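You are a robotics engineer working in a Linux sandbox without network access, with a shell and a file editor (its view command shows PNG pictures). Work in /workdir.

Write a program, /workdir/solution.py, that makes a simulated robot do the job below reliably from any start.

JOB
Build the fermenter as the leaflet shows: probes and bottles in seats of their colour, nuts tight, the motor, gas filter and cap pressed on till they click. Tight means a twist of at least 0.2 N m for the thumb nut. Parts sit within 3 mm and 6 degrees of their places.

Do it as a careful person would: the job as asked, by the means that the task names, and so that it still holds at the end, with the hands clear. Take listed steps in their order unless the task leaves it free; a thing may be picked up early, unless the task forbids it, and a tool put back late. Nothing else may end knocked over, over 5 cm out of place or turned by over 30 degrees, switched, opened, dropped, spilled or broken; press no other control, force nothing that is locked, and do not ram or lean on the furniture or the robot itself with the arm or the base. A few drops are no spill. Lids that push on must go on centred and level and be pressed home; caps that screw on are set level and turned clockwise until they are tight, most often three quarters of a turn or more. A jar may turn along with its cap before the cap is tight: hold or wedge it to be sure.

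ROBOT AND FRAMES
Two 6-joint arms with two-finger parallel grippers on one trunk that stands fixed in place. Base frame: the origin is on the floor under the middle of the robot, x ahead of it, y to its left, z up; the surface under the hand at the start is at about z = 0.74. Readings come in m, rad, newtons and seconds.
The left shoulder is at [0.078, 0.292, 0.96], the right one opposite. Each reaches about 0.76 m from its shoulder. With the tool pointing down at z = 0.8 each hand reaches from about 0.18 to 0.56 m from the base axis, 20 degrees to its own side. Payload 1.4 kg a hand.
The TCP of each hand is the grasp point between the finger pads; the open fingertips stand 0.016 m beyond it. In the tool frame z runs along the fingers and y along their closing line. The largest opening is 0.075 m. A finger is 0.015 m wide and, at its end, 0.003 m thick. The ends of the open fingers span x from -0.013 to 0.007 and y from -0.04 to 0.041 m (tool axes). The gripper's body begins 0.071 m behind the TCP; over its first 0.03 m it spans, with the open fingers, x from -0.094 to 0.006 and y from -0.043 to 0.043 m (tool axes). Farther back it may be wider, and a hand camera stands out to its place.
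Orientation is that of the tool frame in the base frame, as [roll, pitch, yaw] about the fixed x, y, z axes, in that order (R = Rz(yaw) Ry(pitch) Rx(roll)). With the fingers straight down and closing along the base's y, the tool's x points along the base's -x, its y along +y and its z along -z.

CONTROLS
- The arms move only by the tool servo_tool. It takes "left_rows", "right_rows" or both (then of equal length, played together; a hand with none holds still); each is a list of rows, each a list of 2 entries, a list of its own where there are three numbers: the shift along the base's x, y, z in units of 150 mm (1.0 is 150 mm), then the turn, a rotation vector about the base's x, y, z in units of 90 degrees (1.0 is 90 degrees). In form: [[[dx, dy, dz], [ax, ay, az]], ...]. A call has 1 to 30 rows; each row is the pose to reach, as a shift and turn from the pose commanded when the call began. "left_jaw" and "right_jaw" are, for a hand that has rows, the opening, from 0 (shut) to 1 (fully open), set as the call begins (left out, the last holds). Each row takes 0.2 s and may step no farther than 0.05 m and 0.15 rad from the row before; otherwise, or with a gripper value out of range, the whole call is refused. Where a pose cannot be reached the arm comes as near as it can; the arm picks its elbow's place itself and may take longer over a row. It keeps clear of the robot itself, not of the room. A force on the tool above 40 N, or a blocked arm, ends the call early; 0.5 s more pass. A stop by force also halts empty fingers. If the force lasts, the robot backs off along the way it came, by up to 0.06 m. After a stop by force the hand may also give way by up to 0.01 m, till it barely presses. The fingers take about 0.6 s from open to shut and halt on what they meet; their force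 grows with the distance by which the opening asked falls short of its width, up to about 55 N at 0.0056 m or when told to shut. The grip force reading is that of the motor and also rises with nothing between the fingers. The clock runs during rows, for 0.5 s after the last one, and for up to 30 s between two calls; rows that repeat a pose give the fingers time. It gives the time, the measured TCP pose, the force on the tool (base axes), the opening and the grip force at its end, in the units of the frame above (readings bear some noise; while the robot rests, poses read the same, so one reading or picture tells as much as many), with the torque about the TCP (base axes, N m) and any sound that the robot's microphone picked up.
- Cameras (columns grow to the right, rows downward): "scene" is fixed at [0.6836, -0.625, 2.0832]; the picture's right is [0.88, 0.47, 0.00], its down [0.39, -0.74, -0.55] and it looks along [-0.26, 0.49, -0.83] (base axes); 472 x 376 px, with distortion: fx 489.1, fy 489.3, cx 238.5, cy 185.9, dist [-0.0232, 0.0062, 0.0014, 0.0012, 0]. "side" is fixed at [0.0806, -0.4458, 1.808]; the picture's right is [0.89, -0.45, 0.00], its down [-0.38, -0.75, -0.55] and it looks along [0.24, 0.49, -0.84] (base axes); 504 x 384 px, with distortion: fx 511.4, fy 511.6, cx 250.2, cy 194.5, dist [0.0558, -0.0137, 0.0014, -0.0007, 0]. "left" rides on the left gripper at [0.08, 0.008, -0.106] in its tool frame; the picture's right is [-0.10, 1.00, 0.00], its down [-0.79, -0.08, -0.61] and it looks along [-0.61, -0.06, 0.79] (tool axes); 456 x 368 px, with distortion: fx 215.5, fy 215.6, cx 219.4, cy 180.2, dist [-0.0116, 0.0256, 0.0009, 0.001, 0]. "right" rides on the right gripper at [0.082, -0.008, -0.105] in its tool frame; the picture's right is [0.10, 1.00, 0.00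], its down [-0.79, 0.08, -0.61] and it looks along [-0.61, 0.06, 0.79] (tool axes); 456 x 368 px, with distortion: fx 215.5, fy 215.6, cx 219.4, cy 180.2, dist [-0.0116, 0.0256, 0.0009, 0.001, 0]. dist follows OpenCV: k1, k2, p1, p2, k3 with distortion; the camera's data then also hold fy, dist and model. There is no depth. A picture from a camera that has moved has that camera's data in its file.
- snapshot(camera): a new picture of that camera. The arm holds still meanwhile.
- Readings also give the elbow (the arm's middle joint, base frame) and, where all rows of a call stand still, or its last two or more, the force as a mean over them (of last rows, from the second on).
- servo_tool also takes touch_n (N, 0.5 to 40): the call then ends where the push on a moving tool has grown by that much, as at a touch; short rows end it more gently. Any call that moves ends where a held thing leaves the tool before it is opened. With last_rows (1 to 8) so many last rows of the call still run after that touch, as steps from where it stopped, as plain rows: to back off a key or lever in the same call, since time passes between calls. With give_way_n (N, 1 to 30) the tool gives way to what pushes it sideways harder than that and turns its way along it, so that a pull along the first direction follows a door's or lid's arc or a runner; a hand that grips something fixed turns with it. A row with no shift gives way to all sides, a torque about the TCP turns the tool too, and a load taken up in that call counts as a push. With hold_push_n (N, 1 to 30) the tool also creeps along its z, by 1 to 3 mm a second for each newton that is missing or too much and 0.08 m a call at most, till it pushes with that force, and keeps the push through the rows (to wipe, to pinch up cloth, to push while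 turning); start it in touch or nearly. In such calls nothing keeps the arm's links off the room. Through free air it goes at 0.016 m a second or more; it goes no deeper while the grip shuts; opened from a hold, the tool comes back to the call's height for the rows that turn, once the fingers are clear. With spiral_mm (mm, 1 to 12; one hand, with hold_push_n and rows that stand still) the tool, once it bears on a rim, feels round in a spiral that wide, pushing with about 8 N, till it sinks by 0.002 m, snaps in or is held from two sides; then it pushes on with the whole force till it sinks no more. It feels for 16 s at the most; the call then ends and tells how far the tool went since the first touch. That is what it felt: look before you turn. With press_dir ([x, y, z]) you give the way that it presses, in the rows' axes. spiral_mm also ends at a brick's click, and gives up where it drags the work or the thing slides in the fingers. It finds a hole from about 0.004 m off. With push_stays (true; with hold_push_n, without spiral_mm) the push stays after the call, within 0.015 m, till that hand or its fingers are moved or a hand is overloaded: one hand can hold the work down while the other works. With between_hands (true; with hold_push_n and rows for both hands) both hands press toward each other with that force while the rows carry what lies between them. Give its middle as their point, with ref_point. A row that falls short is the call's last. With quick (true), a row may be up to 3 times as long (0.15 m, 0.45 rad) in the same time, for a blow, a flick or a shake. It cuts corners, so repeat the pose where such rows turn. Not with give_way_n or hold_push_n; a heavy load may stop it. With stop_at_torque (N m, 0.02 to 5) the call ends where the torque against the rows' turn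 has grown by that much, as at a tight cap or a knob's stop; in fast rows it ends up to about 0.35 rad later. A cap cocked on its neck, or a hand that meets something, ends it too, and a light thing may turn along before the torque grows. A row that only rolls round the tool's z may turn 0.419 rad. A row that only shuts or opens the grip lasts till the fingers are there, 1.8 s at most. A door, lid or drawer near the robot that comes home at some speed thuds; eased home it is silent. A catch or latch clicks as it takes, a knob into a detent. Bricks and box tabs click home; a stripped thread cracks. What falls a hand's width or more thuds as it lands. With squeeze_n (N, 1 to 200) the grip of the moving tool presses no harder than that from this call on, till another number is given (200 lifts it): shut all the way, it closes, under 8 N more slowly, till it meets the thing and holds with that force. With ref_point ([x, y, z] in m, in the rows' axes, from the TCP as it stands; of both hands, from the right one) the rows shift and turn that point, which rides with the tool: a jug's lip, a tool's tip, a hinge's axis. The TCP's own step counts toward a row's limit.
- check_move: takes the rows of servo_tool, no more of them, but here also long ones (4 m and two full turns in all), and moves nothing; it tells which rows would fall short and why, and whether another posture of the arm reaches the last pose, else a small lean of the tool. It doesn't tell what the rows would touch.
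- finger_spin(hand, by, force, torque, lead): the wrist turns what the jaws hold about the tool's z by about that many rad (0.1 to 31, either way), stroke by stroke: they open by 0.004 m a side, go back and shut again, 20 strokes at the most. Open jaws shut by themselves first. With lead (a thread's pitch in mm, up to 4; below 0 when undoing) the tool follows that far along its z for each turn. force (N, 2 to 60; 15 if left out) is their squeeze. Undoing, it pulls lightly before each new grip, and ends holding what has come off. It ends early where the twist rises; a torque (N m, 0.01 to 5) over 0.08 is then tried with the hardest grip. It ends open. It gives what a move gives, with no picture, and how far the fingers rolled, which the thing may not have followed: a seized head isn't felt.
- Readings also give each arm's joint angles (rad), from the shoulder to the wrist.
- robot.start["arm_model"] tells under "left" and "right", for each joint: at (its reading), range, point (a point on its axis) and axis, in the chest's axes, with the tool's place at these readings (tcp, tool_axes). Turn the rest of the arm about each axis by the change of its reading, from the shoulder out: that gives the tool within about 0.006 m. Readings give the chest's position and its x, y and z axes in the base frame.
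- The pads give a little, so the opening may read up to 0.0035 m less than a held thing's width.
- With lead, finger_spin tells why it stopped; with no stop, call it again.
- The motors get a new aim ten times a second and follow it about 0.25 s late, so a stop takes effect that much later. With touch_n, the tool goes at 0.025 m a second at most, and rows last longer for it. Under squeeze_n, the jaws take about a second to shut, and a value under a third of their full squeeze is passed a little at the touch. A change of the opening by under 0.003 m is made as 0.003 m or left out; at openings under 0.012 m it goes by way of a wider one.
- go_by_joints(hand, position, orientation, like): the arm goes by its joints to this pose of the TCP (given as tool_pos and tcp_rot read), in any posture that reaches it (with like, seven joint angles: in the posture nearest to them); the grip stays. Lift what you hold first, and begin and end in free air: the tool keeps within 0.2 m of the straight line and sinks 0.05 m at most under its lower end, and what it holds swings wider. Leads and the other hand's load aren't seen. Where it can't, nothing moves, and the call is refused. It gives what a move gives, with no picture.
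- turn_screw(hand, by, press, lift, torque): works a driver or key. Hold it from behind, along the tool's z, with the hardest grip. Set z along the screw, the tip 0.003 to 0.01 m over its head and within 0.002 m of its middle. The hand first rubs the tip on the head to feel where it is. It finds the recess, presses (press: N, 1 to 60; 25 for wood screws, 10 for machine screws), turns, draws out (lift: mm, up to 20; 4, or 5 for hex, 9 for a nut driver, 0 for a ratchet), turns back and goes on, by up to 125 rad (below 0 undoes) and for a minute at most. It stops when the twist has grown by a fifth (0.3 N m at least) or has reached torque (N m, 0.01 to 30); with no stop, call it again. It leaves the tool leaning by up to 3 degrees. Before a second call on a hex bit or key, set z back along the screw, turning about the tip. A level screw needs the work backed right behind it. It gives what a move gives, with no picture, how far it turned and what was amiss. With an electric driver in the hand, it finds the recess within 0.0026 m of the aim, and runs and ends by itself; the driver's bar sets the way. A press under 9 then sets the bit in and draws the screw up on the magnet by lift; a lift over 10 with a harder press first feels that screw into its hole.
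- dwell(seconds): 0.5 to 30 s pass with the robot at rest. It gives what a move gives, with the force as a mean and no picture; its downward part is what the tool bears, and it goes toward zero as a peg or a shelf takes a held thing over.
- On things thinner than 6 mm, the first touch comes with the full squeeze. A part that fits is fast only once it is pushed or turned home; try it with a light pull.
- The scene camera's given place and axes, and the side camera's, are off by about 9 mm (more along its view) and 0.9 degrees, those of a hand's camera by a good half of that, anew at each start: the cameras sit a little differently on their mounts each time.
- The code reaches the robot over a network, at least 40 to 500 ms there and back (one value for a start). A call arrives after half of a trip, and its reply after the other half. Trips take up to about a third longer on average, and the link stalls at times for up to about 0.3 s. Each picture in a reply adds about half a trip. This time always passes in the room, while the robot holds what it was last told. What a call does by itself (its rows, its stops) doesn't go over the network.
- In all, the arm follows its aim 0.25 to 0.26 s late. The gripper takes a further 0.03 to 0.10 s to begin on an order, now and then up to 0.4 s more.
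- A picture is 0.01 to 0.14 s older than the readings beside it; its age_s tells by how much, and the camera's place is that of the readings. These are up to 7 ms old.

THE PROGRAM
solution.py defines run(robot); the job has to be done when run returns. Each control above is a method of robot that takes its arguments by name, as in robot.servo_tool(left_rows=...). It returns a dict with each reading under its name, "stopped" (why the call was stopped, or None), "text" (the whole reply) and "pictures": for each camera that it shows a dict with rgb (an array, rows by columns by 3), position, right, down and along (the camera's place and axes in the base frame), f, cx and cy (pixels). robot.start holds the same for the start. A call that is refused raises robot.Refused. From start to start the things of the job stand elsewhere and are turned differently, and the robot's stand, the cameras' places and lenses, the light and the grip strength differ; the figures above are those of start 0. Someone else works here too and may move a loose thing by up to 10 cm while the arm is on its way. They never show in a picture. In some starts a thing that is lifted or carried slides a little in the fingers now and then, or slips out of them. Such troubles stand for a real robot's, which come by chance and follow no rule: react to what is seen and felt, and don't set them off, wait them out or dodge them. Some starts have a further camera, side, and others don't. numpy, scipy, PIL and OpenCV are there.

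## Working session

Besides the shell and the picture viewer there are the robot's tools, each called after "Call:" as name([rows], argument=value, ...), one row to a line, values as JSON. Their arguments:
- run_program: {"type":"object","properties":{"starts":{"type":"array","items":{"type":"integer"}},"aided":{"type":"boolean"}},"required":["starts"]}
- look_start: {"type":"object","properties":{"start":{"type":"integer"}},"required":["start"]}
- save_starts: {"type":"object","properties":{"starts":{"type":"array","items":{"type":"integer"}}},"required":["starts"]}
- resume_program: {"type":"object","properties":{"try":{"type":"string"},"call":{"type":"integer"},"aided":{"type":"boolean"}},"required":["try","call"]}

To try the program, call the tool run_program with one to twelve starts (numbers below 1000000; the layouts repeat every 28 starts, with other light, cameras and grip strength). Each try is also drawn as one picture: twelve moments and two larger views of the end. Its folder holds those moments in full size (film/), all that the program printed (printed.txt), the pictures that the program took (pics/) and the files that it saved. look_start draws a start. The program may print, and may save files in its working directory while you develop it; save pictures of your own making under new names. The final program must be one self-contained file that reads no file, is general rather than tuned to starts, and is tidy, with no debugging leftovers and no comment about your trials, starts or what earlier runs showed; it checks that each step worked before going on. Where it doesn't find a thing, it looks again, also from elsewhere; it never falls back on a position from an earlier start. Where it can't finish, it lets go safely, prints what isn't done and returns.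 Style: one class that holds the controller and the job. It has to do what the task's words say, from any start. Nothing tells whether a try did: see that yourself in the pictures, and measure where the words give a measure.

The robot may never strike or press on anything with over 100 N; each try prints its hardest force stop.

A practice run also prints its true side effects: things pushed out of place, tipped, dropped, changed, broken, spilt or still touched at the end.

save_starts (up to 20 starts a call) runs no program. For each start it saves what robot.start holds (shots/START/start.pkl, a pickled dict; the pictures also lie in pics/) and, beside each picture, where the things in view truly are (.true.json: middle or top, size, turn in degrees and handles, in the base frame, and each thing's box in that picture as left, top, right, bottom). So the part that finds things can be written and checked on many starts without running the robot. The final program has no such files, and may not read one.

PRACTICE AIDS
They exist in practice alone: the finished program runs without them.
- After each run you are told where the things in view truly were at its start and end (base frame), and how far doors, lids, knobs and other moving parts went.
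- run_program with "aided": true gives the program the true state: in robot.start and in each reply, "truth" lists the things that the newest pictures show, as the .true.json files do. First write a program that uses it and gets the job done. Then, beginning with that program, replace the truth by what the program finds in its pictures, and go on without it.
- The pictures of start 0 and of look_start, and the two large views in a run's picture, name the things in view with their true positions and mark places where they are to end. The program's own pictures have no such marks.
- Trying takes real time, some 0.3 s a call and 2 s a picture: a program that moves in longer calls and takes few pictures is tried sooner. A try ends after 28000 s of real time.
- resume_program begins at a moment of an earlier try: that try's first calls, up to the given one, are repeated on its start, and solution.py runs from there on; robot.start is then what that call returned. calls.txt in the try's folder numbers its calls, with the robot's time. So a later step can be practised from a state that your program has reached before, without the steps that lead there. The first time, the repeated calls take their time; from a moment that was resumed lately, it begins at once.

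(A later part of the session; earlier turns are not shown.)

```bash
cd /workdir && cat src/d_vision.py
```

```text
# ---------------------------------------------------------------- shapes and rays

CELL, PLAN_CELL = 2 * MM, 3 * MM
MAP_CORNER = np.array([-0.1, -0.8])
MAP_SIZE = (520, 880)
WORK_AREA = (0.15, -0.66), (0.78, 0.84)
MARGINS = np.array([0, 2, 4, 8, 16, 28]) * MM


def make_shape(lathes=(), blocks=()):
    """A shape from turned profiles (x, y, [(r, z, paint)]) and convex blocks (corners, paint),
    both in mm, with sample points along its edges."""
    bands, hulls, points, tangents, corners = [], [], [], [], []
    for x, y, profile in lathes:
        centre = np.array([x, y, 0]) * MM
        for (r0, z0, _), (r1, z1, paint) in zip(profile, profile[1:]):
            bands.append((x * MM, y * MM, r0 * MM, z0 * MM, r1 * MM, z1 * MM, PAINT[paint]))
        for r, z in dict.fromkeys((r, z) for r, z, _ in profile if r > 0):
            count = int(np.sqrt(round(r) + 1) * 9)
            angles = np.arange(count) * 2 * np.pi / count
            ring = np.c_[np.cos(angles), np.sin(angles), 0 * angles] * r * MM
            points.append(centre + ring + UP * z * MM)
            tangents.append(np.cross(UP, ring) * 2 * np.pi / count)
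    for vertices, paint in blocks:
        vertices = np.array(vertices, float) * MM
        hull = ConvexHull(vertices)
        hulls.append((np.unique(hull.equations.round(6), axis=0), PAINT[paint]))
        corners.append(vertices)
        creases = sorted(sorted(set(hull.simplices[face]) & set(hull.simplices[other]))
                         for face, others in enumerate(hull.neighbors) for other in others
                         if face < other and hull.equations[face, :3] @ hull.equations[other, :3] < 0.8)
        for a, b in vertices[creases]:
            count = int(length(b - a) / (5.03 * MM)) + 1
            points.append(a + np.outer(np.arange(count) + 0.5, b - a) / count)
            tangents.append(np.tile((b - a) / count, (count, 1)))
    cloud = np.vstack(points + corners)
    centre = (cloud.min(0) + cloud.max(0)) / 2
    skin = np.vstack([cloud[::4], cloud[::4] * (1, 1, 0)]) if cloud[:, 2].min() > 10 * MM else cloud[::3]
    return Record(bands=np.array(bands).reshape(-1, 7), hulls=hulls, points=np.vstack(points), skin=skin,
                  tangents=np.vstack(tangents), centre=centre, reach=length(cloud - centre).max(),
                  low=cloud.min(0) - MM, high=cloud.max(0) + MM, height=cloud[:, 2].max())


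def box(x0, x1, y0, y1, z0, z1):
    return list(itertools.product((x0, x1), (y0, y1), (z0, z1)))


def tube(inner, outer, foot, top, paint, at=(0, 0)):
    corners = (inner, foot), (outer, foot), (outer, top), (inner, top), (inner, foot)
    return *at, [(r, z, paint) for r, z in corners]


def disc(radius, height, paint, at=(0, 0)):
    return *at, [(radius, height + 0.05, paint), (0, height + 0.05, paint)]


def stack(*levels, at=(0, 0), foot=0):
    """A solid profile from levels of (radius or a cone's two radii, top, paint)."""
    profile = [(0, foot, levels[0][2])]
    for radii, top, paint in levels:
        lower, upper = np.broadcast_to(radii, 2)
        radius, height, below = profile[-1]
        if lower != radius:
            profile.append((lower, height, paint if lower > radius else below))
        profile.append((upper, top, paint))
    return *at, profile + [(0, *profile[-1][1:])]


def shape_edges(shape, eye):
    """Points and steps along the creases of a shape and its outlines as seen from a point."""
    points, tangents = [shape.points], [shape.tangents]
    for x, y, r0, z0, r1, z1, _ in shape.bands:
        if z1 - z0 < 1.7 * MM:
            continue
        cosine = (r0 + (r1 - r0) * (eye[2] - z0) / (z1 - z0)) / (np.hypot(eye[0] - x, eye[1] - y) + 1e-9)
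        if abs(cosine) >= 1:
            continue
        count = int((z1 - z0) / (2.53 * MM)) + 1
        for side in (-1, 1):
            angle = np.arctan2(eye[1] - y, eye[0] - x) + side * np.arccos(cosine)
            c, s = np.cos(angle), np.sin(angle)
            step = np.array([(r1 - r0) * c, (r1 - r0) * s, z1 - z0]) / count
            points.append((x + r0 * c, y + r0 * s, z0) + (np.arange(count)[:, None] + 0.5) * step)
            tangents.append(np.broadcast_to(step, (count, 3)))
    return np.vstack(points), np.vstack(tangents)


def cast_shape(shape, eye, rays):
    """Depth, paint and surface normal where rays first meet a shape (all in its frame)."""
    count = len(rays)
    depth, paint, normal = np.full(count, np.inf), np.zeros(count, int), np.zeros((count, 3))
    rows = np.arange(count)
    if len(shape.bands):
        x, y, r0, z0, r1, z1, paints = shape.bands.T
        ex, ey = eye[0] - x, eye[1] - y
        dx, dy, dz = rays[:, :1], rays[:, 1:2], rays[:, 2:]
        flat = z0 == z1
        slope = (r1 - r0) / np.where(flat, 1, z1 - z0)
        r_eye = r0 + slope * (eye[2] - z0)
        dd, de, ee = dx * dx + dy * dy, dx * ex + dy * ey, ex * ex + ey * ey
        a, b = dd - (slope * dz) ** 2, de - r_eye * slope * dz
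        t = (-b - np.sign(z1 - z0) * np.sqrt(b * b - a * (ee - r_eye ** 2))) / a
        t = np.where(flat, (z0 - eye[2]) / dz, t)
        z, rr = eye[2] + t * dz, (dd * t + 2 * de) * t + ee
        within = np.where(flat, (rr - r0 * r0) * (rr - r1 * r1), (z - z0) * (z - z1)) <= 0
        t = np.where(within & (t > 0), t, np.inf)
        k = t.argmin(1)
        depth, paint = t[rows, k], paints[k].astype(int)
        outward = unit(np.c_[ex[k], ey[k]] + np.minimum(depth, 9)[:, None] * rays[:, :2])
        normal = unit(np.c_[outward * (z1 - z0)[k, None], (r0 - r1)[k]])
    for planes, hull_paint in shape.hulls:
        rate = rays @ planes[:, :3].T
        t = -(planes[:, :3] @ eye + planes[:, 3]) / rate
        entry = np.where(rate < 0, t, -np.inf)
        k = entry.argmax(1)
        near = entry[rows, k]
        hit = (near > 0) & (near < np.where(rate >= 0, t, np.inf).min(1)) & (near < depth)
        depth[hit], paint[hit], normal[hit] = near[hit], hull_paint, planes[k[hit], :3]
    return depth, paint, normal


def cast(scene, camera, rays):
    """Depth, paint, normal and owner of what rays (camera axes, z = 1) meet in a scene, which
    is a list of (shape, pose)."""
    eye, rays = camera[:3, 3], rays @ camera[:3, :3].T
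    with np.errstate(all="ignore"):
        depth = (TABLE_Z - eye[2]) / rays[:, 2]
        spot = eye[:2] + depth[:, None] * rays[:, :2]
        on_table = (depth > 0) & (abs(spot - (0.5, 0.1)) < (0.36, 0.8)).all(1)
        depth = np.where(on_table, depth, 9.0)
        paint = np.where(on_table, PAINT["table"], PAINT["unknown"])
        normal, owner = np.tile(UP, (len(rays), 1)), np.full(len(rays), -1)
        for index, (shape, frame) in enumerate(scene):
            local_eye, local = (eye - frame[:3, 3]) @ frame[:3, :3], rays @ frame[:3, :3]
            t0, t1 = (shape.low - local_eye) / local, (shape.high - local_eye) / local
            near = np.flatnonzero(np.minimum(t0, t1).max(1).clip(0) < np.maximum(t0, t1).min(1))
            if len(near):
                t, p, n = cast_shape(shape, local_eye, local[near])
                first = t < depth[near] + np.where(owner[near] < 0, 0.02, 0)
                near = near[first]
                depth[near], paint[near], owner[near] = t[first], p[first], index
                normal[near] = n[first] @ frame[:3, :3].T
    return depth, paint, normal, owner


def top_view(shape, frame):
    """The map cells that a shape covers, with its height and paint in each."""
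    corners = apply(frame, box(*np.c_[shape.low, shape.high].ravel()))
    (x0, y0), (x1, y1) = map_cells(corners.min(0)), map_cells(corners.max(0))
    cells = np.mgrid[x0:x1 + 1, y0:y1 + 1].reshape(2, -1).T
    eye = frame[:3, 3] + 30 * UP
    rays = np.c_[(cells * CELL + MAP_CORNER - eye[:2]) / 30, -np.ones(len(cells))]
    with np.errstate(all="ignore"):
        depth, paint, _ = cast_shape(shape, apply(inverse(frame), eye), rays @ frame[:3, :3])
    hit = np.isfinite(depth)
    return cells[hit], eye[2] - depth[hit], paint[hit]


def map_cells(points):
    return np.clip(((points[..., :2] - MAP_CORNER) / CELL + 0.5).astype(int), 0, np.subtract(MAP_SIZE, 1))


def heights_at(relief, points):
    cells = map_cells(points)
    return relief[cells[..., 0], cells[..., 1]]


# ---------------------------------------------------------------- pictures

def project(view, points):
    return points[..., :2] / np.maximum(points[..., 2:], 1e-3) * view.focal + view.centre


def pixel_rays(view, pixels):
    return np.c_[(pixels - view.centre) / view.focal, np.ones(len(pixels))]


def in_picture(view, pixels, margin=0):
    return ((pixels >= margin) & (pixels <= view.size - 1 - margin)).all(-1)


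def sample(image, pixels):
    """Image values at a two-dimensional array of pixel places."""
    return cv2.remap(image, pixels.astype(np.float32), None, cv2.INTER_LINEAR, borderMode=cv2.BORDER_REPLICATE)


def camera_pose(picture):
    axes = np.transpose([picture[key] for key in ("right", "down", "along")])
    return pose(picture["position"], Rotation.from_matrix(axes).as_matrix())


def make_view(picture):
    """An undistorted picture with its colours as (log brightness, red, blue) against the table's."""
    focal = np.array([picture["f"], picture.get("fy", picture["f"])])
    centre = np.array([picture["cx"], picture["cy"]])
    matrix = np.array([[focal[0], 0, centre[0]], [0, focal[1], centre[1]], [0, 0, 1]])
    rgb = np.asarray(picture["rgb"], np.float32)
    size = rgb.shape[1::-1]
    maps = cv2.initUndistortRectifyMap(matrix, np.array(picture.get("dist", np.zeros(5)), float), None, matrix,
                                       size, cv2.CV_32FC1)
    rgb = cv2.GaussianBlur(cv2.remap(rgb, *maps, cv2.INTER_CUBIC, borderMode=cv2.BORDER_REPLICATE), (0, 0), 0.55)
    view = Record(focal=focal, centre=centre, matrix=matrix, size=np.array(size), camera=camera_pose(picture))
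    pixels = np.mgrid[2:size[0]:4, 2:size[1]:4].reshape(2, -1).T
    logs = np.log(rgb[pixels[:, 1], pixels[:, 0]].clip(0) + 4)
    blueness = logs[:, 2] - logs[:, 0]
    usable = (abs(logs[:, 1] - logs[:, 0] - 0.53 * blueness) < 0.12) & (logs[:, 1] > 3.5) & (blueness < 0.85)
    usable &= (pixel_rays(view, pixels) @ view.camera[2, :3] < 0) | (usable.sum() < 50)
    if usable.sum() > 20:
        logs = logs[usable & (abs(blueness - np.percentile(blueness[usable], 93) + 0.04) < 0.08)]
    table = np.exp(np.median(logs, 0)) - 4
    view.rgb = (rgb * TABLE_RGB / table).clip(0).astype(np.float32)
    red, green, blue = cv2.split(view.rgb)
    grey = (red + green + blue) / 3 + 0.04
    view.colour = cv2.merge([np.log(grey), (red - green) / grey, (blue - (red + green) / 2) / grey])
    return view


def remoteness(view, shape, frame):
    """How far off a shape is, with allowance for its size; infinite outside the picture."""
    x, y, z = middle = apply(inverse(view.camera) @ frame, shape.centre)
    return length(middle) - 2 * shape.reach if max(abs(x), 1.2 * abs(y)) < z + 1.5 * shape.reach else np.inf


def likeness(colour, mean, spread):
    return 1 / (1 + np.square(np.square((colour - mean) / spread).sum(-1) / 9))


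def visible_edges(view, shape, frame, others):
    """The edge samples of a shape that show in a view, with the colours expected on their two
    sides and the rates at which a small move of the shape shifts them across the picture."""
    scene = [(shape, frame)] + others
    relative = inverse(view.camera) @ frame
    points, steps = shape_edges(shape, inverse(relative)[:3, 3])
    seen = apply(relative, points)
    pixels = project(view, seen)
    keep = np.flatnonzero(in_picture(view, pixels, 5) & (seen[:, 2] > 0.03))
    keep = keep[cast(scene, view.camera, pixel_rays(view, pixels[keep]))[0] > seen[keep, 2] - 0.7 * MM]
    along = (project(view, apply(relative, points[keep] + 0.01 * steps[keep])) - pixels[keep]) * 100
    across = unit(along[:, ::-1] * (1, -1))
    beside = pixel_rays(view, np.vstack([pixels[keep] - 0.8 * across, pixels[keep] + 0.8 * across]))
    depth, paint, normal, owner = (np.stack(np.split(both, 2)) for both in cast(scene, view.camera, beside))
    good = (paint[0] != paint[1]) | (abs(normal[0, :, 2] - normal[1, :, 2]) > 0.6)
    good &= (depth.min(0) > seen[keep, 2] - 12 * MM) & (np.choose(depth.argmin(0), owner) == 0)
    good &= (paint != PAINT["void"]).all(0)
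    keep, across, paint = keep[good], across[good], paint[:, good]
    colours = PAINT_SIDE[paint] + (PAINT_TOP[paint] - PAINT_SIDE[paint]) * normal[:, good, 2:]
    spreads = PAINT_SPREAD[paint]
    contrast = length((colours[1] - colours[0]) / np.hypot(*spreads))
    scaled = across * view.focal / seen[keep, 2:]
    gradient = np.c_[scaled, -(scaled * seen[keep, :2]).sum(1) / seen[keep, 2]] @ relative[:3, :3]
    return Record(pixels=pixels[keep], across=across, colours=colours, spreads=spreads,
                  weight=np.minimum(length(along[good]) / 4, 1) * np.clip(contrast / 2.5, 0.3, 1),
                  rates=np.c_[gradient, np.cross(points[keep], gradient)])


def find_edges(view, edges, reach):
    """For each edge sample, the offsets and merits of the three likeliest edges within reach."""
    offsets = np.arange(-reach - 2, reach + 2.1, 0.5)
    spots = edges.pixels[:, None] + offsets[:, None] * edges.across[:, None]
    aside = edges.across[:, None, ::-1] * (0.7, -0.7)
    rgb = sample(view.rgb, spots + aside) + sample(view.rgb, spots - aside)
    colour = sample(view.colour, spots)
    brightest = colour[:, 2 * reach - 2:2 * reach + 11, 0].max(1)
    shade = min(np.median(brightest - edges.colours[..., 0].max(0)), 0)
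    rise = rgb[:, 2:] - rgb[:, :-2]
    slope = np.sqrt(np.square(rise @ (0.3, 0.59, 0.11)) + 0.15 * np.square(rise).sum(-1))
    slope = slope[:, :-2] + 2 * slope[:, 1:-1] + slope[:, 2:]
    before, here, after = slope[:, 1:-3], slope[:, 2:-2], slope[:, 3:-1]
    peak = (here > before) & (here >= after)
    place = offsets[4:-4] + 0.25 * peak * (after - before) / np.maximum(2 * here - before - after, 1e-9)
    means, spreads = edges.colours[:, :, None] + (0.7 * shade, 0, 0), edges.spreads[:, :, None]
    step = means[1] - means[0]
    axis = step / np.square(spreads).sum(0)
    contrast = ((colour[:, 7:-1] - colour[:, 1:-7]) * axis).sum(-1) / ((step * axis).sum(-1) + 1e-6)
    match = 0.15 + likeness(colour[:, :-8], means[0], spreads[0])
    match *= 0.15 + likeness(colour[:, 8:], means[1], spreads[1])
    sharp = here / (rgb[:, 4:-4].mean(-1) + 0.3)
    merit = peak * np.clip(contrast * 2, 0, 1) * np.minimum(match, 1) * np.clip((sharp - 0.04) / 0.12, 0, 1)
    best = np.argsort(-merit * np.exp(-0.5 * (offsets[4:-4] / reach) ** 2), 1)[:, :3]
    return np.take_along_axis(place, best, 1), np.take_along_axis(merit, best, 1)


def likeliest_move(edges, offsets, merits, spread):
    """The move of a shape, out of a shrinking cloud of random ones, that meets the most edges."""
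    random = np.random.default_rng(0)
    some = random.permutation(len(offsets))[:200]
    rates, offsets, merits = edges.rates[some], offsets[some].T, (merits * edges.weight[:, None])[some].T
    values, vectors = np.linalg.eigh(spread)
    root = vectors * np.sqrt(values.clip(0))
    best, cloud = np.zeros((1, 6)), np.eye(6)
    for count in (600, 250, 250, 150, 150, 150):
        draws = np.vstack([np.zeros(6), best[0], random.multivariate_normal(best.mean(0), cloud, count)])
        shifts = draws @ (rates @ root).T
        tolerance = 0.8 + 0.4 * shifts.std(0).mean()
        scores = (merits / (1 + ((offsets - shifts[:, None]) / tolerance) ** 2)).max(1).sum(1)
        best = draws[np.argsort(0.004 * np.square(draws).sum(1) - scores / edges.weight[some].sum())[:15]]
        cloud = 1.3 * np.cov(best.T) + 0.05 * cloud
    return root @ best[0]


def fit_shape(view, shape, frame, spread, others):
    """Fits a shape, whose pose is unsure by a covariance, to a view. Gives what the view says about
    the move (information, pull), how much edge should show (evidence) and the share that does."""
    move, unsure = np.zeros(6), spread
    for _ in range(4):
        edges = visible_edges(view, shape, frame @ pose(move[:3], move[3:]), others)
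        if edges.weight.sum() < 3:
            return Record(move=move, evidence=0.0, support=0.0)
        rates, rows = edges.rates, np.arange(len(edges.rates))
        blur = np.sqrt(np.percentile((rates @ unsure * rates).sum(1), 90))
        offsets, merits = find_edges(view, edges, int(np.clip(2.5 * blur + 2, 3, 32)))
        step = likeliest_move(edges, offsets, merits, unsure) if blur > 1.5 else np.zeros(6)
        for tolerance in np.array([1.8, 1.2, 0.9, 0.9]) * max(1, blur / 5):
            chances = merits * np.exp(-0.5 * ((offsets - (rates @ step)[:, None]) / tolerance) ** 2)
            trust = chances.max(1) * edges.weight
            weighted = rates.T * trust / (0.6 * tolerance) ** 2
            information, pull = weighted @ rates, weighted @ (offsets[rows, chances.argmax(1)] + rates @ move)
            step = np.linalg.solve(np.eye(6) + spread @ information, spread @ pull) - move
        move, unsure = move + step, unsure * 0.12
        if blur < 5 and abs(rates @ step).max() < 2:
            break
    return Record(move=move, information=information, pull=pull, evidence=edges.weight.sum(),
                  support=trust.sum() / edges.weight.sum(), shift=np.sqrt(np.mean((rates @ move) ** 2)))


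def likely_places(views, shape, attitude, headings, taken, count):
    """The poses on the table, off the taken map cells, at which a shape's paints best match some views."""
    middle = np.array(MAP_SIZE) // 2
    cells, heights, paints = top_view(shape, pose((*(middle * CELL + MAP_CORNER), TABLE_Z)) @ attitude)
    covered = np.zeros(MAP_SIZE, np.uint8)
    covered[tuple(cells.T)] = 1
    around = np.argwhere(cv2.dilate(covered, np.ones((13, 13))) > cv2.dilate(covered, np.ones((7, 7))))
    keys = paints * 1000 + (heights / max(6 * MM, np.ptp(heights) / 5)).astype(int)
    groups = sorted((keys == key for key in np.unique(keys)), key=np.sum)[-6:]
    layers = [(cells[group], np.median(heights[group]), paints[group][0], group.sum() ** 0.3)
              for group in groups if group.sum() > 12]
    layers.append((around, TABLE_Z, PAINT["table"], 0.4 * sum(layer[3] for layer in layers)))
    (x0, y0), (x1, y1) = WORK_AREA
    grid = np.moveaxis(np.mgrid[x0:x1:PLAN_CELL, y0:y1:PLAN_CELL], 0, -1)
    free, (rows, columns) = ~heights_at(taken, grid), grid.shape[:2]
    width = int(3 * length(cells - middle).max() * CELL / PLAN_CELL) + 3
    scores = np.zeros((len(headings), rows, columns), np.float32)
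    for spots, height, paint, weight in layers:
        spots = (np.random.default_rng(0).permutation(spots)[:36] - middle) * CELL / PLAN_CELL
        plan = paint_plan(views, paint, height, free.shape)
        if paint != PAINT["table"]:
            plan -= 0.7 * cv2.blur(plan, (width, width)).clip(-0.25)
        plan = np.pad(np.float32(np.where(free, plan, -0.6) * weight / len(spots)), width)
        for score, heading in zip(scores, headings):
            for x, y in np.rint(spots @ hinge(UP, heading)[:2, :2].T).astype(int) + width:
                score += plan[x:x + rows, y:y + columns]
    best = scores.max(0)
    for _ in range(count):
        x, y = np.unravel_index(best.argmax(), best.shape)
        yield pose((*grid[x, y], TABLE_Z), UP * headings[scores[:, x, y].argmax()]) @ attitude
        cv2.circle(best, (int(y), int(x)), 5 + width // 16, -99.0, -1)


def paint_plan(views, paint, height, size):
    """A map of the work area that tells how well the views agree that there is a paint at a height."""
    colour = 0.7 * PAINT_TOP[paint] + 0.3 * PAINT_SIDE[paint]
    scaling = np.c_[np.eye(3), -colour] / (PAINT_SPREAD[paint] * (4.5, 2.7, 2.7))[:, None]
    plane = np.array([[0, PLAN_CELL, WORK_AREA[0][0]], [PLAN_CELL, 0, WORK_AREA[0][1]], [0, 0, height], [0, 0, 1]])
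    total = np.zeros((*size, 2), np.float32)
    for view in views:
        unlike = cv2.transform(np.square(cv2.transform(view.colour, scaling)), np.ones((1, 3)))
        votes = 1 / (1 + unlike * unlike) - 0.4
        warp = view.matrix @ (inverse(view.camera) @ plane)[:3]
        total += cv2.warpPerspective(cv2.merge([votes * view.open, view.open]), warp, size[::-1],
                                     flags=cv2.INTER_LINEAR | cv2.WARP_INVERSE_MAP)
    return total[..., 0] / (total[..., 1] + 0.3)


def open_table(view, scene):
    """A weight for each pixel: how closely it shows a part of the table with nothing known on it."""
    grid = np.mgrid[1.5:view.size[0]:4, 1.5:view.size[1]:4]
    rays = pixel_rays(view, grid.reshape(2, -1).T)
    depth, _, _, owner = cast(scene, view.camera, rays)
    weight = ((owner < 0) * np.clip((0.75 - depth) / 0.4, 0, 1)).reshape(grid.shape[1:]).T
    return cv2.resize(cv2.erode(weight.astype(np.float32), np.ones((2, 2))), tuple(view.size))


def reliefs_of(tops):
    """Height maps of top views, widened by each of the margins."""
    relief = np.full(MAP_SIZE, TABLE_Z, np.float32)
    for cells, heights, _ in tops:
        np.maximum.at(relief, tuple(cells.T), heights.astype(np.float32))
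    layers = [relief]
    for radius in np.rint(np.diff(MARGINS) / CELL).astype(int):
        brush = np.hypot(*np.mgrid[-radius:radius + 1, -radius:radius + 1]) < radius + 0.3
        layers.append(cv2.dilate(layers[-1], brush.astype(np.uint8)))
    return cv2.merge(layers)


def visibility(cameras, spots, relief):
    """How well each spot shows, past the hand and over a relief, from each pose of a hand camera."""
    sights = cameras[:, None, :3, 3] - spots
    x, y, z = np.moveaxis(-sights @ cameras[:, :3, :3], -1, 0)
    shown = (abs(x) < 0.92 * z) & (y < -0.2 * z) & (y > -0.76 * z)
    which, spot = np.nonzero(shown)
    slopes = sights[which, spot] / sights[which, spot, 2:]
    for height in (0.02, 0.04, 0.06, 0.08, 0.095, 0.105, 0.13, 0.17):
        points = spots[spot] + height * slopes
        shown[which, spot] &= heights_at(relief, points) < points[:, 2]
    return shown * np.clip((0.62 - length(sights)) / 0.22, 0, 1)
```

```bash
cd /workdir && cat src/e_parts.py src/f_state.py
```

```text
# ---------------------------------------------------------------- the hand

FULL_OPENING = 75 * MM
PINCH = np.array([-2.5, 0, 4]) * MM
CROWDING_COST = np.array([0, 0.3, 1, 3, 8, 20, 500])
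WOBBLE = doubt(0.5, 2)
RUNG = 30 * MM
RUNGS = np.array([pose(UP * RUNG)] + [pose((*polar(10 * MM, angle), RUNG)) for angle in range(0, 360, 60)])
DETOUR_COST = 7
CALLS_IN_STEP = 12
ATTEMPTS = 8
SPINS = np.arange(0, 360, 15) * DEG
TRIALS = np.array([(0, 0)] * 2 + [polar(0.45 * np.sqrt(k), 137.5 * k) for k in range(1, 16)]) * MM
TRUNK_MIDDLE, TRUNK_GUARD = (0, 0, 0.828), (0.169, 0.456, 0.036)
TRUNK_VEIL = make_shape(blocks=[(box(-85, 167, -454, 454, 55, 121), "void")])
SIGHT_LINE = np.linspace((70, 0, -88), (18, 0, -8), 9) * MM


def pointing(heading, tilt):
    """The attitude of a tool that leans from straight down toward a heading, its camera behind."""
    return hinge(UP, heading) @ hinge((0, 1, 0), np.pi - np.asarray(tilt))


def lifted(tools, height):
    """Tool poses higher up; close to the trunk, which overhangs the table, also farther out."""
    tools = raised(tools, height)
    tools[..., 0, 3] += np.clip(0.195 - tools[..., 0, 3], 0, 0.6 * height)
    return tools


def finger_shape(opening):
    tip = [(6, 0, 14.7), (6, 2.5, 14.7), (-3.3, 0, 16), (-3.3, 2, 16)]
    middle = [(6, 0, -12), (6, 7.3, -12), (-11.2, 0, 9.9), (-11.2, 2.5, 9.9)]
    root = [(6, 0, -50.6), (6, 23.4, -50.6), (-58.8, 0, -60), (-58.8, 22, -60), (6, 0, -60), (6, 23, -60)]
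    return make_shape(blocks=[(np.add(corners, (0, opening / MM / 2, 0)) * (1, side, 1), "robot")
                              for corners in (tip + middle, middle + root) for side in (-1, 1)])


def palm_shape(opening):
    inner, outer = opening / MM / 2 - 1, opening / MM / 2 + 25
    return make_shape(blocks=[(box(-94, 7, -48, 48, -100, -52), "void"), (box(-30, 7, inner, outer, -62, -44), "void"),
                              (box(-30, 7, -outer, -inner, -62, -44), "void")])


def finger_back(z):
    """Where the back of a finger is, in mm along the tool's x, at so many mm along its z."""
    return np.interp(z, (-44, -38, -25, -12, 0, 10, 16), (-94, -68, -43, -29, -18, -11, -3))


def hand_points(opening):
    """Points on the fingers, palm, wrist and camera, each with the share of a margin that it
    should keep above what lies under it."""
    points = []
    for z in (16, 13, 10, 5, 0, -6, -12, -18, -25, -31, -38, -44, -56):
        back, thickness = finger_back(z), np.interp(z, (-50, -12, 16), (23.5, 7.3, 2.3))
        xs = np.linspace(back, 6 if z < 16 else 2, int((6 - back) / 9) + 2)
        points += [(x, side * (opening / MM / 2 + y), z) for x in xs for y in (0, thickness) for side in (-1, 1)]
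    points += itertools.product((-94, -60, -27, 6), (-46, -23, 0, 23, 46), (-54, -85))
    points += [(*np.add(polar(40, a), (-44, 0)), z) for a in range(0, 360, 45) for z in range(-120, -281, -32)]
    points += itertools.product((73, 88, 103), (-20, 0, 20), (-101, -133))
    points += [(x, 0, -114) for x in range(10, 70, 12)]
    points = np.array(points, float) * MM
    return points, np.clip((5 * MM - points[:, 2]) / (50 * MM), 0, 1)


def forearm_points(chain):
    along = chain.points[3] - chain.points[2]
    around = hinge(unit(along), np.arange(6) * 60 * DEG)[:, :3, :3] @ chain.axes[2] * 38 * MM
    return np.vstack([chain.points[2] + share * along + around for share in np.linspace(0, 1, 9)])


def scatter(frames, points):
    """Many points in each of many frames."""
    return points @ frames[:, :3, :3].swapaxes(1, 2) + frames[:, None, :3, 3]


def crowding(reliefs, spots, shares=1.0):
    """For each set of spots, the cost of the narrowest margin around the things that it breaks."""
    broken = spots[..., 2:] < heights_at(reliefs, spots) + np.outer(shares, MARGINS).astype(np.float32)
    return CROWDING_COST[broken.any(1).sum(1)]


# ---------------------------------------------------------------- the parts (mm, degrees, newtons)

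POSTS = [polar(77.9, angle) for angle in (0, 110, -110)]
PORTS = {paint: polar(36, 72 * k) for k, paint in enumerate(("red", "green", "blue", "yellow", "black"))}
SEATS = {"orange": (55.3, 110), "blue": (55.3, -110), "black": (-65.8, -112.8)}
RACK_HOLES = 0, -45, -90, -135, -180
WIDE_HOLE = 45
DECK, RACK_TOP, HEAD_TOP, PORT_TOP, BOSS_TOP, POST_TOP = 14.3, 120.3, 10.8, 22, 30, 148.3


def bottle_shape(paint):
    return make_shape([stack((18, 52.5, "white"), ((18, 11.2), 60.5, "white"), (13.5, 76, paint))])


SHAPES = {
    "robot": make_shape([stack((48, 250, "robot"), at=(60, y), foot=119) for y in (-300, 300)],
                        [(box(-85, 163, -450, 450, 55, 119), "robot")]),
    "leaflet": make_shape(blocks=[([(x, y, z) for x, z in ((0, 5.5), (2, 4), (150.6, 265.5), (152.6, 264))
                                    for y in (-210, 210)], "paper")]),
    "base": make_shape([tube(60.4, 65.7, DECK, 41, "black"), tube(11.2, 15.4, DECK, 34.2, "black", SEATS["black"])]
                       + [tube(18.5, 22.3, DECK, 34.1, paint, SEATS[paint]) for paint in ("orange", "blue")]
                       + [stack((3.9, POST_TOP, "steel"), at=post, foot=DECK) for post in POSTS],
                       [(box(-87.5, 97.3, -135.2, 134.6, 5.3, DECK), "white")]),
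    "rack": make_shape([disc(14.6, RACK_TOP, "steel", (0, WIDE_HOLE))],
                       [(box(-24, 24, -206.8, 72.8, 100.3, RACK_TOP), "white"),
                        (box(-24, 24, -206.8, -201.6, 3.7, 100.3), "white"),
                        (box(-24, 24, 67.6, 72.8, 3.7, 100.3), "white"), (box(-34, 34, -206.8, 72.8, 0, 3.7), "white")]),
    "vessel": make_shape([tube(53.6, 58.1, 96.9, 105, "glass")]),
    "cage": make_shape([tube(43.1, 49.6, 1.5, 2.5, "steel"), tube(43.1, 49.6, 86, 87.6, "steel")]),
    "ring": make_shape([(0, 0, [(59, 0, "red"), (62.8, 0, "red"), (62.8, 16, "red"), (51.9, 16, "red"),
                                (51.9, 10, "maroon"), (59, 10, "maroon"), (59, 0, "maroon")])]),
    "head": make_shape([tube(14.35, 18.85, HEAD_TOP, BOSS_TOP, "steel"), disc(14.35, HEAD_TOP, "void")]
                       + [tube(5.4, 10.35, HEAD_TOP, PORT_TOP, paint, at) for paint, at in PORTS.items()]
                       + [disc(5.4, HEAD_TOP, "void", at) for at in PORTS.values()]
                       + [disc(4.8, HEAD_TOP, "hole", post) for post in POSTS],
                       [([(*np.add(at, polar(radius, angle)), z) for z in (0, HEAD_TOP)
                          for at, radius, step in [((0, 0), 63.9, 10)] + [(post, 13.2, 20) for post in POSTS]
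                          for angle in range(0, 360, step)], "steel")]),
    "nut": make_shape([(0, 0, [(r, z, "gold") for r, z in ((4.7, 0), (8.5, 0), (8.5, 8.5), (13.2, 8.5), (13.2, 19),
                                                           (4.7, 19), (4.7, 0))])]),
    "stirrer": make_shape([stack((8.2, 8.6, "steel"), (3, 96.5, "steel"), (13.6, 112.4, "steel"), (17.9, 134, "steel"),
                                 (5.7, 144, "gold"))]),
    "yellow probe": make_shape([stack((2.4, 90.5, "steel"), (8.8, 120, "yellow"))]),
    "blue probe": make_shape([stack((4.9, 100.5, "steel"), (8.8, 131.6, "blue"), (4.7, 140, "gold"))]),
    "black tube": make_shape([stack((3, 108.4, "steel"), (8.8, 131.5, "black"), (2.6, 142, "steel"))]),
    "green tube": make_shape([stack((4.6, 17, "steel"), (3, 106.4, "steel"), (8.8, 135.7, "green"),
                                    (2.8, 146, "steel"))]),
    "condenser": make_shape([stack((4.6, 24.3, "steel"), (8.8, 43.4, "red"), (11, 86.4, "steel"),
                                   ((11, 8.9), 89.4, "steel"), (5.9, 100, "steel"))]),
    "motor": make_shape([stack((16, 12.3, "steel"), (19.6, 51.3, "black"), ((19.6, 13.9), 56.8, "black"),
                               (7.9, 57, "steel"))]),
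    "cap": make_shape([(0, 0, [(0, 12, "maroon"), (6.3, 12, "maroon"), (6.3, 0, "maroon"), (11.85, 0, "red"),
                               (11.85, 17.2, "red"), (0, 17.2, "red")])]),
    "filter": make_shape([(0, 0, [(0, 0, "white"), (7.8, 0, "white"), (7.8, 14, "white"), (13, 14, "white"),
                                  (13, 20.5, "white"), (11.1, 24.4, "white"), (7, 24.4, "green"),
                                  (2.1, 24.4, "white"), (2.1, 35, "white"), (0, 35, "white")])]),
    "acid bottle": bottle_shape("orange"),
    "alkali bottle": bottle_shape("blue"),
    "vial": make_shape([stack((10.9, 42, "beige"), ((10.9, 7.5), 48.7, "beige"), (9.3, 64, "black"))]),
}


def resting(shape, slope):
    """The pose, on a level surface, of a shape that touches it with its axis at a slope in degrees."""
    turn = pose(turn=(0, (90 - slope) * DEG, 0))
    return pose((-apply(turn, shape.centre)[0], 0, -apply(turn, shape.points)[:, 2].min())) @ turn


def step(name, parent, seat, gates, pinch, width, wall=0, tilts=(-20, 50), weight=0.2, lies=(), hangs=0,
         spare=18, release=7, clear=0, drop=0, aim=0.3, keyed=False, loose=False, clicks=False):
    """One step of the leaflet.

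    seat: where the part's foot ends, in the frame of its parent.
    gates: the narrow places on the way there, as (height on the part, height on the parent).
    pinch, width, wall: the height, thickness and distance from the axis of what the fingers take.
    tilts: how far the hand may lean against the axis of the standing part.
    lies: the slopes of its axis at which it can rest, other than upright.
    hangs: the height of the collar by which it hangs in the rack.
    spare, release: how much wider than the part the fingers open to take it and to let it go.
    clear: a height on the parent that the part has to pass over.
    drop: how far it slides by itself at the end, where the fingers can't follow.
    aim: how exactly it has to meet a gate.
    keyed, loose, clicks: whether it fits one way round only, has to be centred in a wide seat, has to click.
    """
    return Record(name=name, parent=parent, seat=np.array(seat) * MM, gates=np.array(gates) * MM, pinch=pinch * MM,
                  width=width * MM, wall=wall * MM, tilts=tilts, weight=weight, hangs=hangs * MM,
                  spare=spare * MM, release=release * MM, clear=clear * MM, drop=drop * MM, aim=aim * MM,
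                  keyed=keyed, loose=loose, clicks=clicks, lies=[resting(SHAPES[name], slope) for slope in lies])


def probe_step(name, paint, collar, pinch, slope, width=17.6, spare=18):
    return step(name, "head", (*PORTS[paint], PORT_TOP - collar), [(0, PORT_TOP)], pinch, width, tilts=(-20, 55),
                hangs=collar, lies=[slope], spare=spare)


LEAFLET = [
    step("vessel", "base", (0, 0, DECK), [(0, 41)], 98, 6, wall=55.5, tilts=(-10, 40), weight=3.6, lies=[0],
         clear=POST_TOP, aim=0.8, loose=True),
    step("cage", "vessel", (0, 0, 5), [(0, 105)], 93, 5.5, wall=46.8, tilts=(-10, 55), weight=0.6, lies=[0], drop=21,
         release=4, aim=1.2, loose=True),
    step("ring", "vessel", (0, 0, 93), [(0, 105)], 17, 11, wall=57.4, tilts=(-10, 35)),
    step("head", "base", (0, 0, 123.8), [(0, POST_TOP)], 30, 37.7, tilts=(0, 35), weight=3.3, spare=4.5, release=4.5,
         aim=0.5, keyed=True),
    *[step("nut", "base", (*post, 141.4), [(0, POST_TOP)], 18, 27, lies=[29, 0, -90]) for post in POSTS],
    step("stirrer", "head", (0, 0, BOSS_TOP - 112.4), [(0, BOSS_TOP), (96.5, BOSS_TOP)], 129, 36, weight=0.8,
         hangs=112.4, lies=[4], aim=0.4),
    probe_step("yellow probe", "yellow", 90.5, 115, 4),
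    probe_step("green tube", "green", 106.4, 132, 2.3),
    probe_step("black tube", "black", 108.4, 128, 3),
    probe_step("blue probe", "blue", 100.5, 128, 2.2),
    step("motor", "stirrer", (0, 0, 134), [(0, 144)], 42, 39.5, weight=1.0, clicks=True, lies=[0, -90]),
    probe_step("condenser", "red", 24.3, 103.5, 0, width=11.8, spare=6.5),
    step("cap", "condenser", (0, 0, 89.4), [(0, 100)], 16, 23.7, clicks=True, lies=[0, -90]),
    step("filter", "green tube", (0, 0, 135.7), [(0, 146)], 21, 26, clicks=True, lies=[20, 0, -42]),
    step("acid bottle", "base", (*SEATS["orange"], DECK), [(0, 34.1)], 74.5, 27, weight=0.5, lies=[0]),
    step("alkali bottle", "base", (*SEATS["blue"], DECK), [(0, 34.1)], 74.5, 27, weight=0.5, lies=[0]),
    step("vial", "base", (*SEATS["black"], DECK), [(0, 34.1)], 62, 19.5, lies=[0]),
]
SQUEEZE, LIGHT_PUSH, FIRM_PUSH = 40, 3.5, 29
THREAD_PITCH, THREAD_LENGTH = 1.25 * MM, 7.6 * MM
TIGHT_TWIST, SLIPPING_TWIST = 0.4, 0.3
SEARCH_ORDER = ["base", "rack", "leaflet", "condenser", "yellow probe", "green tube", "blue probe", "black tube",
                "ring", "head", "vessel", "cage", "acid bottle", "alkali bottle", "motor", "stirrer", "vial", "filter",
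                "cap", "nut"]


def grips(part, upright):
    """The poses of the tool in a part's frame in which it can be held, and the drawback of each."""
    tilts = range(part.tilts[0], part.tilts[1] + 1, 5) if upright else range(-180, 180, 6)
    sides = (-part.wall, part.wall) if part.wall else (0,)
    headings = range(0, 360, 18) if part.keyed else (0,)
    pinch = part.pinch if upright else part.pinch - 3 * MM
    choices = list(itertools.product(tilts, (0,) if upright else (0, 4, 8), sides, headings))
    tools = np.array([pose((0, side, pinch)) @ pointing(heading * DEG, tilt * DEG) @ pose(-PINCH - UP * shy * MM)
                      for tilt, shy, side, heading in choices])
    drawbacks = np.array([min(((tilt - 8) / 18) ** 2, 5) + shy / 3 for tilt, shy, _, _ in choices])
    x, y, z = np.moveaxis(scatter(inverse(tools), SHAPES[part.name].points) / MM, -1, 0)
    fouled = (x < 7) & (x > finger_back(z) - 1) & (z < np.where(abs(y) > part.width / MM / 2 + 2.5, 17, -48))
    usable = upright | ~fouled.any(1)
    return tools[usable], drawbacks[usable]


def make_berth(parent, local, gates=(), clear=0.0, home=False):
    """A place to put a part, with its gates as (height on the part, lift at which it is met)."""
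    gates = [(height, level - height - local[2, 3]) for height, level in gates]
    rise = max(clear - local[2, 3], 10 * MM, *(entry for _, entry in gates)) + 13 * MM
    return Record(parent=parent, local=local, gates=gates, rise=rise, home=home, spin=0.0)


def require(condition, complaint):
    if not condition:
        raise RuntimeError(complaint)


def cheapest(choices):
    """The choice of least cost, or None if none will do."""
    return min((choice for choice in choices if choice.cost < np.inf), key=lambda choice: choice.cost, default=None)


class Builder:
    """The controller and the job."""

    def __init__(self, robot):
        self.robot, self.troubles = robot, (RuntimeError, ValueError, robot.Refused)
        self.random = np.random.default_rng(0)
        self.nodes, self.covariance, self.views = [], np.zeros((0, 0)), []
        self.clicked, self.whim = False, 0
        self.arms = [self.add_arm(name, robot.start) for name in HANDS]
        self.read(robot.start)
        for arm in self.arms:
            arm.mount = inverse(forward(arm.chain, arm.joints)) @ camera_pose(robot.start["pictures"][arm.name])
            arm.camera.local = arm.mount
        self.things = [self.add_thing(name) for name in ("robot", "base", "rack", "leaflet")]
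        self.trunk, self.base, self.rack, self.leaflet = self.things
        self.trunk.known = True
        self.attach(self.trunk, None, pose(UP * TABLE_Z), doubt((1, 1, 1), (1, 1, 2)))
        self.parts = [self.add_thing(part.name, part) for part in LEAFLET]
        self.things += self.parts

    # ------------------------------------------------------------ what is where (the Kalman filter)

    def add_node(self, parent, spread, **fields):
        node = Record(slot=slice(len(self.covariance), len(self.covariance) + 6), basis=np.eye(6), **fields)
        self.nodes.append(node)
        self.covariance = np.pad(self.covariance, (0, 6))
        self.attach(node, parent, np.eye(4), spread)
        return node

    def add_thing(self, name, part=None):
        return self.add_node(None, 0, name=name, part=part, shape=SHAPES[name], known=False, seen=False, missed=False,
                             placed=False, done=False, hunch=None, play=None, top=None, top_frame=0)

    def add_arm(self, name, start):
        """An arm is a chain of nodes, one for each kind of error, from its stand to its camera."""
        chain = make_chain(start["arm_model"][name], start["chest position"])
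        stand = self.add_node(None, doubt((8, 4, 3), (5, 14, 5), pose(chain.points[0])))
        links = self.add_node(stand, doubt(12, 45))
        flange = self.add_node(links, doubt(1.5, 6))
        tool = self.add_node(flange, WOBBLE)
        camera = self.add_node(tool, doubt((4, 4, 7), 6))
        return Record(name=name, chain=chain, stand=stand, links=links, flange=flange, tool=tool, camera=camera,
                      joints=chain.at, aim=chain.at, offsets=np.zeros(6), slack=np.zeros(6), held=None,
                      drag=np.ones((2, 6)), breakaway=None, calls_in_step=None, parked=False)

    def attach(self, node, parent, local, spread):
        """Sets a node anew, forgetting what was known of it."""
        node.parent, node.local = parent, local
        self.covariance[node.slot] = self.covariance[:, node.slot] = 0
        self.covariance[node.slot, node.slot] = spread

    def rates(self, node):
        """How the errors of all nodes move one of them."""
        rates = np.zeros((6, len(self.covariance)))
        while node:
            rates[:, node.slot] = adjoint(frame_of(node)) @ node.basis
            node = node.parent
        return rates

    def bending(self, arm, joints):
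        """How far the joints truly stand from their readings."""
        return arm.offsets + arm.slack + SAG_PER_LEVER * joint_rates(arm.chain, joints, HAND_MIDDLE)[..., 2]

    def pose_links(self, arm):
        joints = arm.joints + self.bending(arm, arm.joints)
        arm.links.local = forward(arm.chain, joints)
        rates = joint_rates(arm.chain, joints, (0, 0, 0)).reshape(6, 2, 3)
        arm.links.basis = (rates @ arm.links.local[:3, :3]).reshape(6, 6).T

    def tools_at(self, arm, joints):
        bent = joints + self.bending(arm, joints)
        return arm.stand.local @ forward(arm.chain, bent) @ arm.flange.local @ arm.tool.local

    def joints_for(self, arm, tools):
        bent = backward(arm.chain, inverse(arm.stand.local) @ tools @ inverse(arm.flange.local @ arm.tool.local))
        return bent - self.bending(arm, bent - self.bending(arm, bent))

    def read(self, reply):
        """Takes in a reply's readings. What was learnt of an arm's wobble fades as it moves."""
        self.clicked |= any(sound in str(reply.get("heard")) for sound in ("snap", "click"))
        for arm in self.arms:
            reading = {key.removeprefix(arm.name + "_"): value for key, value in reply.items()}
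            tool = pose(reading["tool_pos"], Rotation.from_euler("xyz", reading["tcp_rot"]).as_matrix())
            joints = np.array(reading["joint angles"])[JOINTS]
            joints += np.clip(backward(arm.chain, tool) - joints, -0.006, 0.006)
            moved, arm.joints = joints - arm.joints, joints
            arm.slack = np.clip(arm.slack - moved, -BACKLASH, BACKLASH)
            arm.opening, arm.force, arm.moment = reading["opening"], reading["ft_force"], reading["moment"]
            keep, wobble = np.exp(-length(moved) / 0.8), arm.tool
            wobble.local = pose(keep * wobble.local[:3, 3], keep * rotation_vector(wobble.local))
            self.covariance[wobble.slot] *= keep
            self.covariance[:, wobble.slot] *= keep
            self.covariance[wobble.slot, wobble.slot] += (1 - keep ** 2) * WOBBLE
            self.pose_links(arm)

    def scene(self, view, without=None):
        things = [(thing.shape, frame_of(thing)) for thing in self.things if thing.known and thing is not without]
        veil = [] if without is self.trunk else [(TRUNK_VEIL, frame_of(self.trunk))]
        return things + veil + [(shape, view.camera @ view.tool) for shape in view.hand]

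    def spread_in_view(self, arm, node, frame):
        """How the errors of all nodes move a node against a camera, and the covariance of that."""
        rates = adjoint(inverse(frame)) @ (self.rates(node) - self.rates(arm.camera))
        return rates, rates @ self.covariance @ rates.T

    def correct(self, rates, spread, fit):
        gain = self.covariance @ rates.T @ inverse(np.eye(6) + fit.information @ spread)
        change = gain @ fit.pull
        self.covariance -= gain @ fit.information @ (rates @ self.covariance)
        self.covariance = (self.covariance + self.covariance.T) / 2
        for node in self.nodes:
            node.local = node.local @ pose(*change[node.slot].reshape(2, 3))
        for arm in self.arms:
            arm.offsets = arm.offsets + change[arm.links.slot]
            self.pose_links(arm)

    def observe(self, arm, view, thing):
        """Fits a thing to the newest view, and corrects everything by it if it shows as it should."""
        frame, others = frame_of(thing), self.scene(view, thing)
        rates, spread = self.spread_in_view(arm, thing, frame)
        distance = length(apply(frame, thing.shape.centre) - view.camera[:3, 3])
        spread += doubt(distance, distance / thing.shape.reach, pose(thing.shape.centre)) * 0.4
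        fit = fit_shape(view, thing.shape, frame, spread, others)
        if thing.play is not None and fit.evidence > 8 and (thing is arm.held or fit.support < 0.6):
            shifted = fit_shape(view, thing.shape, frame, spread + thing.play, others)
            oddness = shifted.move @ np.linalg.solve(spread + thing.play, shifted.move)
            if shifted.support > max(fit.support + 0.02 + 1 / fit.evidence + min(0.007 * oddness, 0.1), 0.44):
                fit, spread = shifted, spread + thing.play
                self.covariance[thing.slot, thing.slot] += thing.play
        thing.seen = fit.support > 0.36 and fit.support > min(0.34 + 0.02 * fit.shift, 0.54)
        thing.missed = not thing.seen and fit.evidence > 14
        if thing.seen:
            self.correct(rates, spread, fit)
            view.camera = frame_of(arm.camera)
        return fit

    def still_picture(self, arm):
        """A picture from a hand's camera, taken anew if the arm has moved since the last readings."""
        for _ in range(3):
            picture = self.robot.snapshot(camera=arm.name)["pictures"][arm.name]
            if length((camera_pose(picture) - forward(arm.chain, arm.joints) @ arm.mount)[:3, 3]) < 1.4 * MM:
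                break
            self.read(self.robot.dwell(seconds=0.5))
        return picture

    def look(self, arm):
        """Takes a picture and corrects everything by the known things in it."""
        view = make_view(self.still_picture(arm))
        view.camera, view.tool, view.arm = frame_of(arm.camera), inverse(arm.camera.local), arm
        view.hand = finger_shape(arm.opening), palm_shape(arm.opening)
        for thing in [self.base, self.rack, *self.parts]:
            thing.seen = thing.missed = False
            if thing.known and remoteness(view, thing.shape, frame_of(thing)) < 0.35:
                self.observe(arm, view, thing)
        view.spread = self.spread_in_view(arm, None, np.eye(4))[1]
        return view
```

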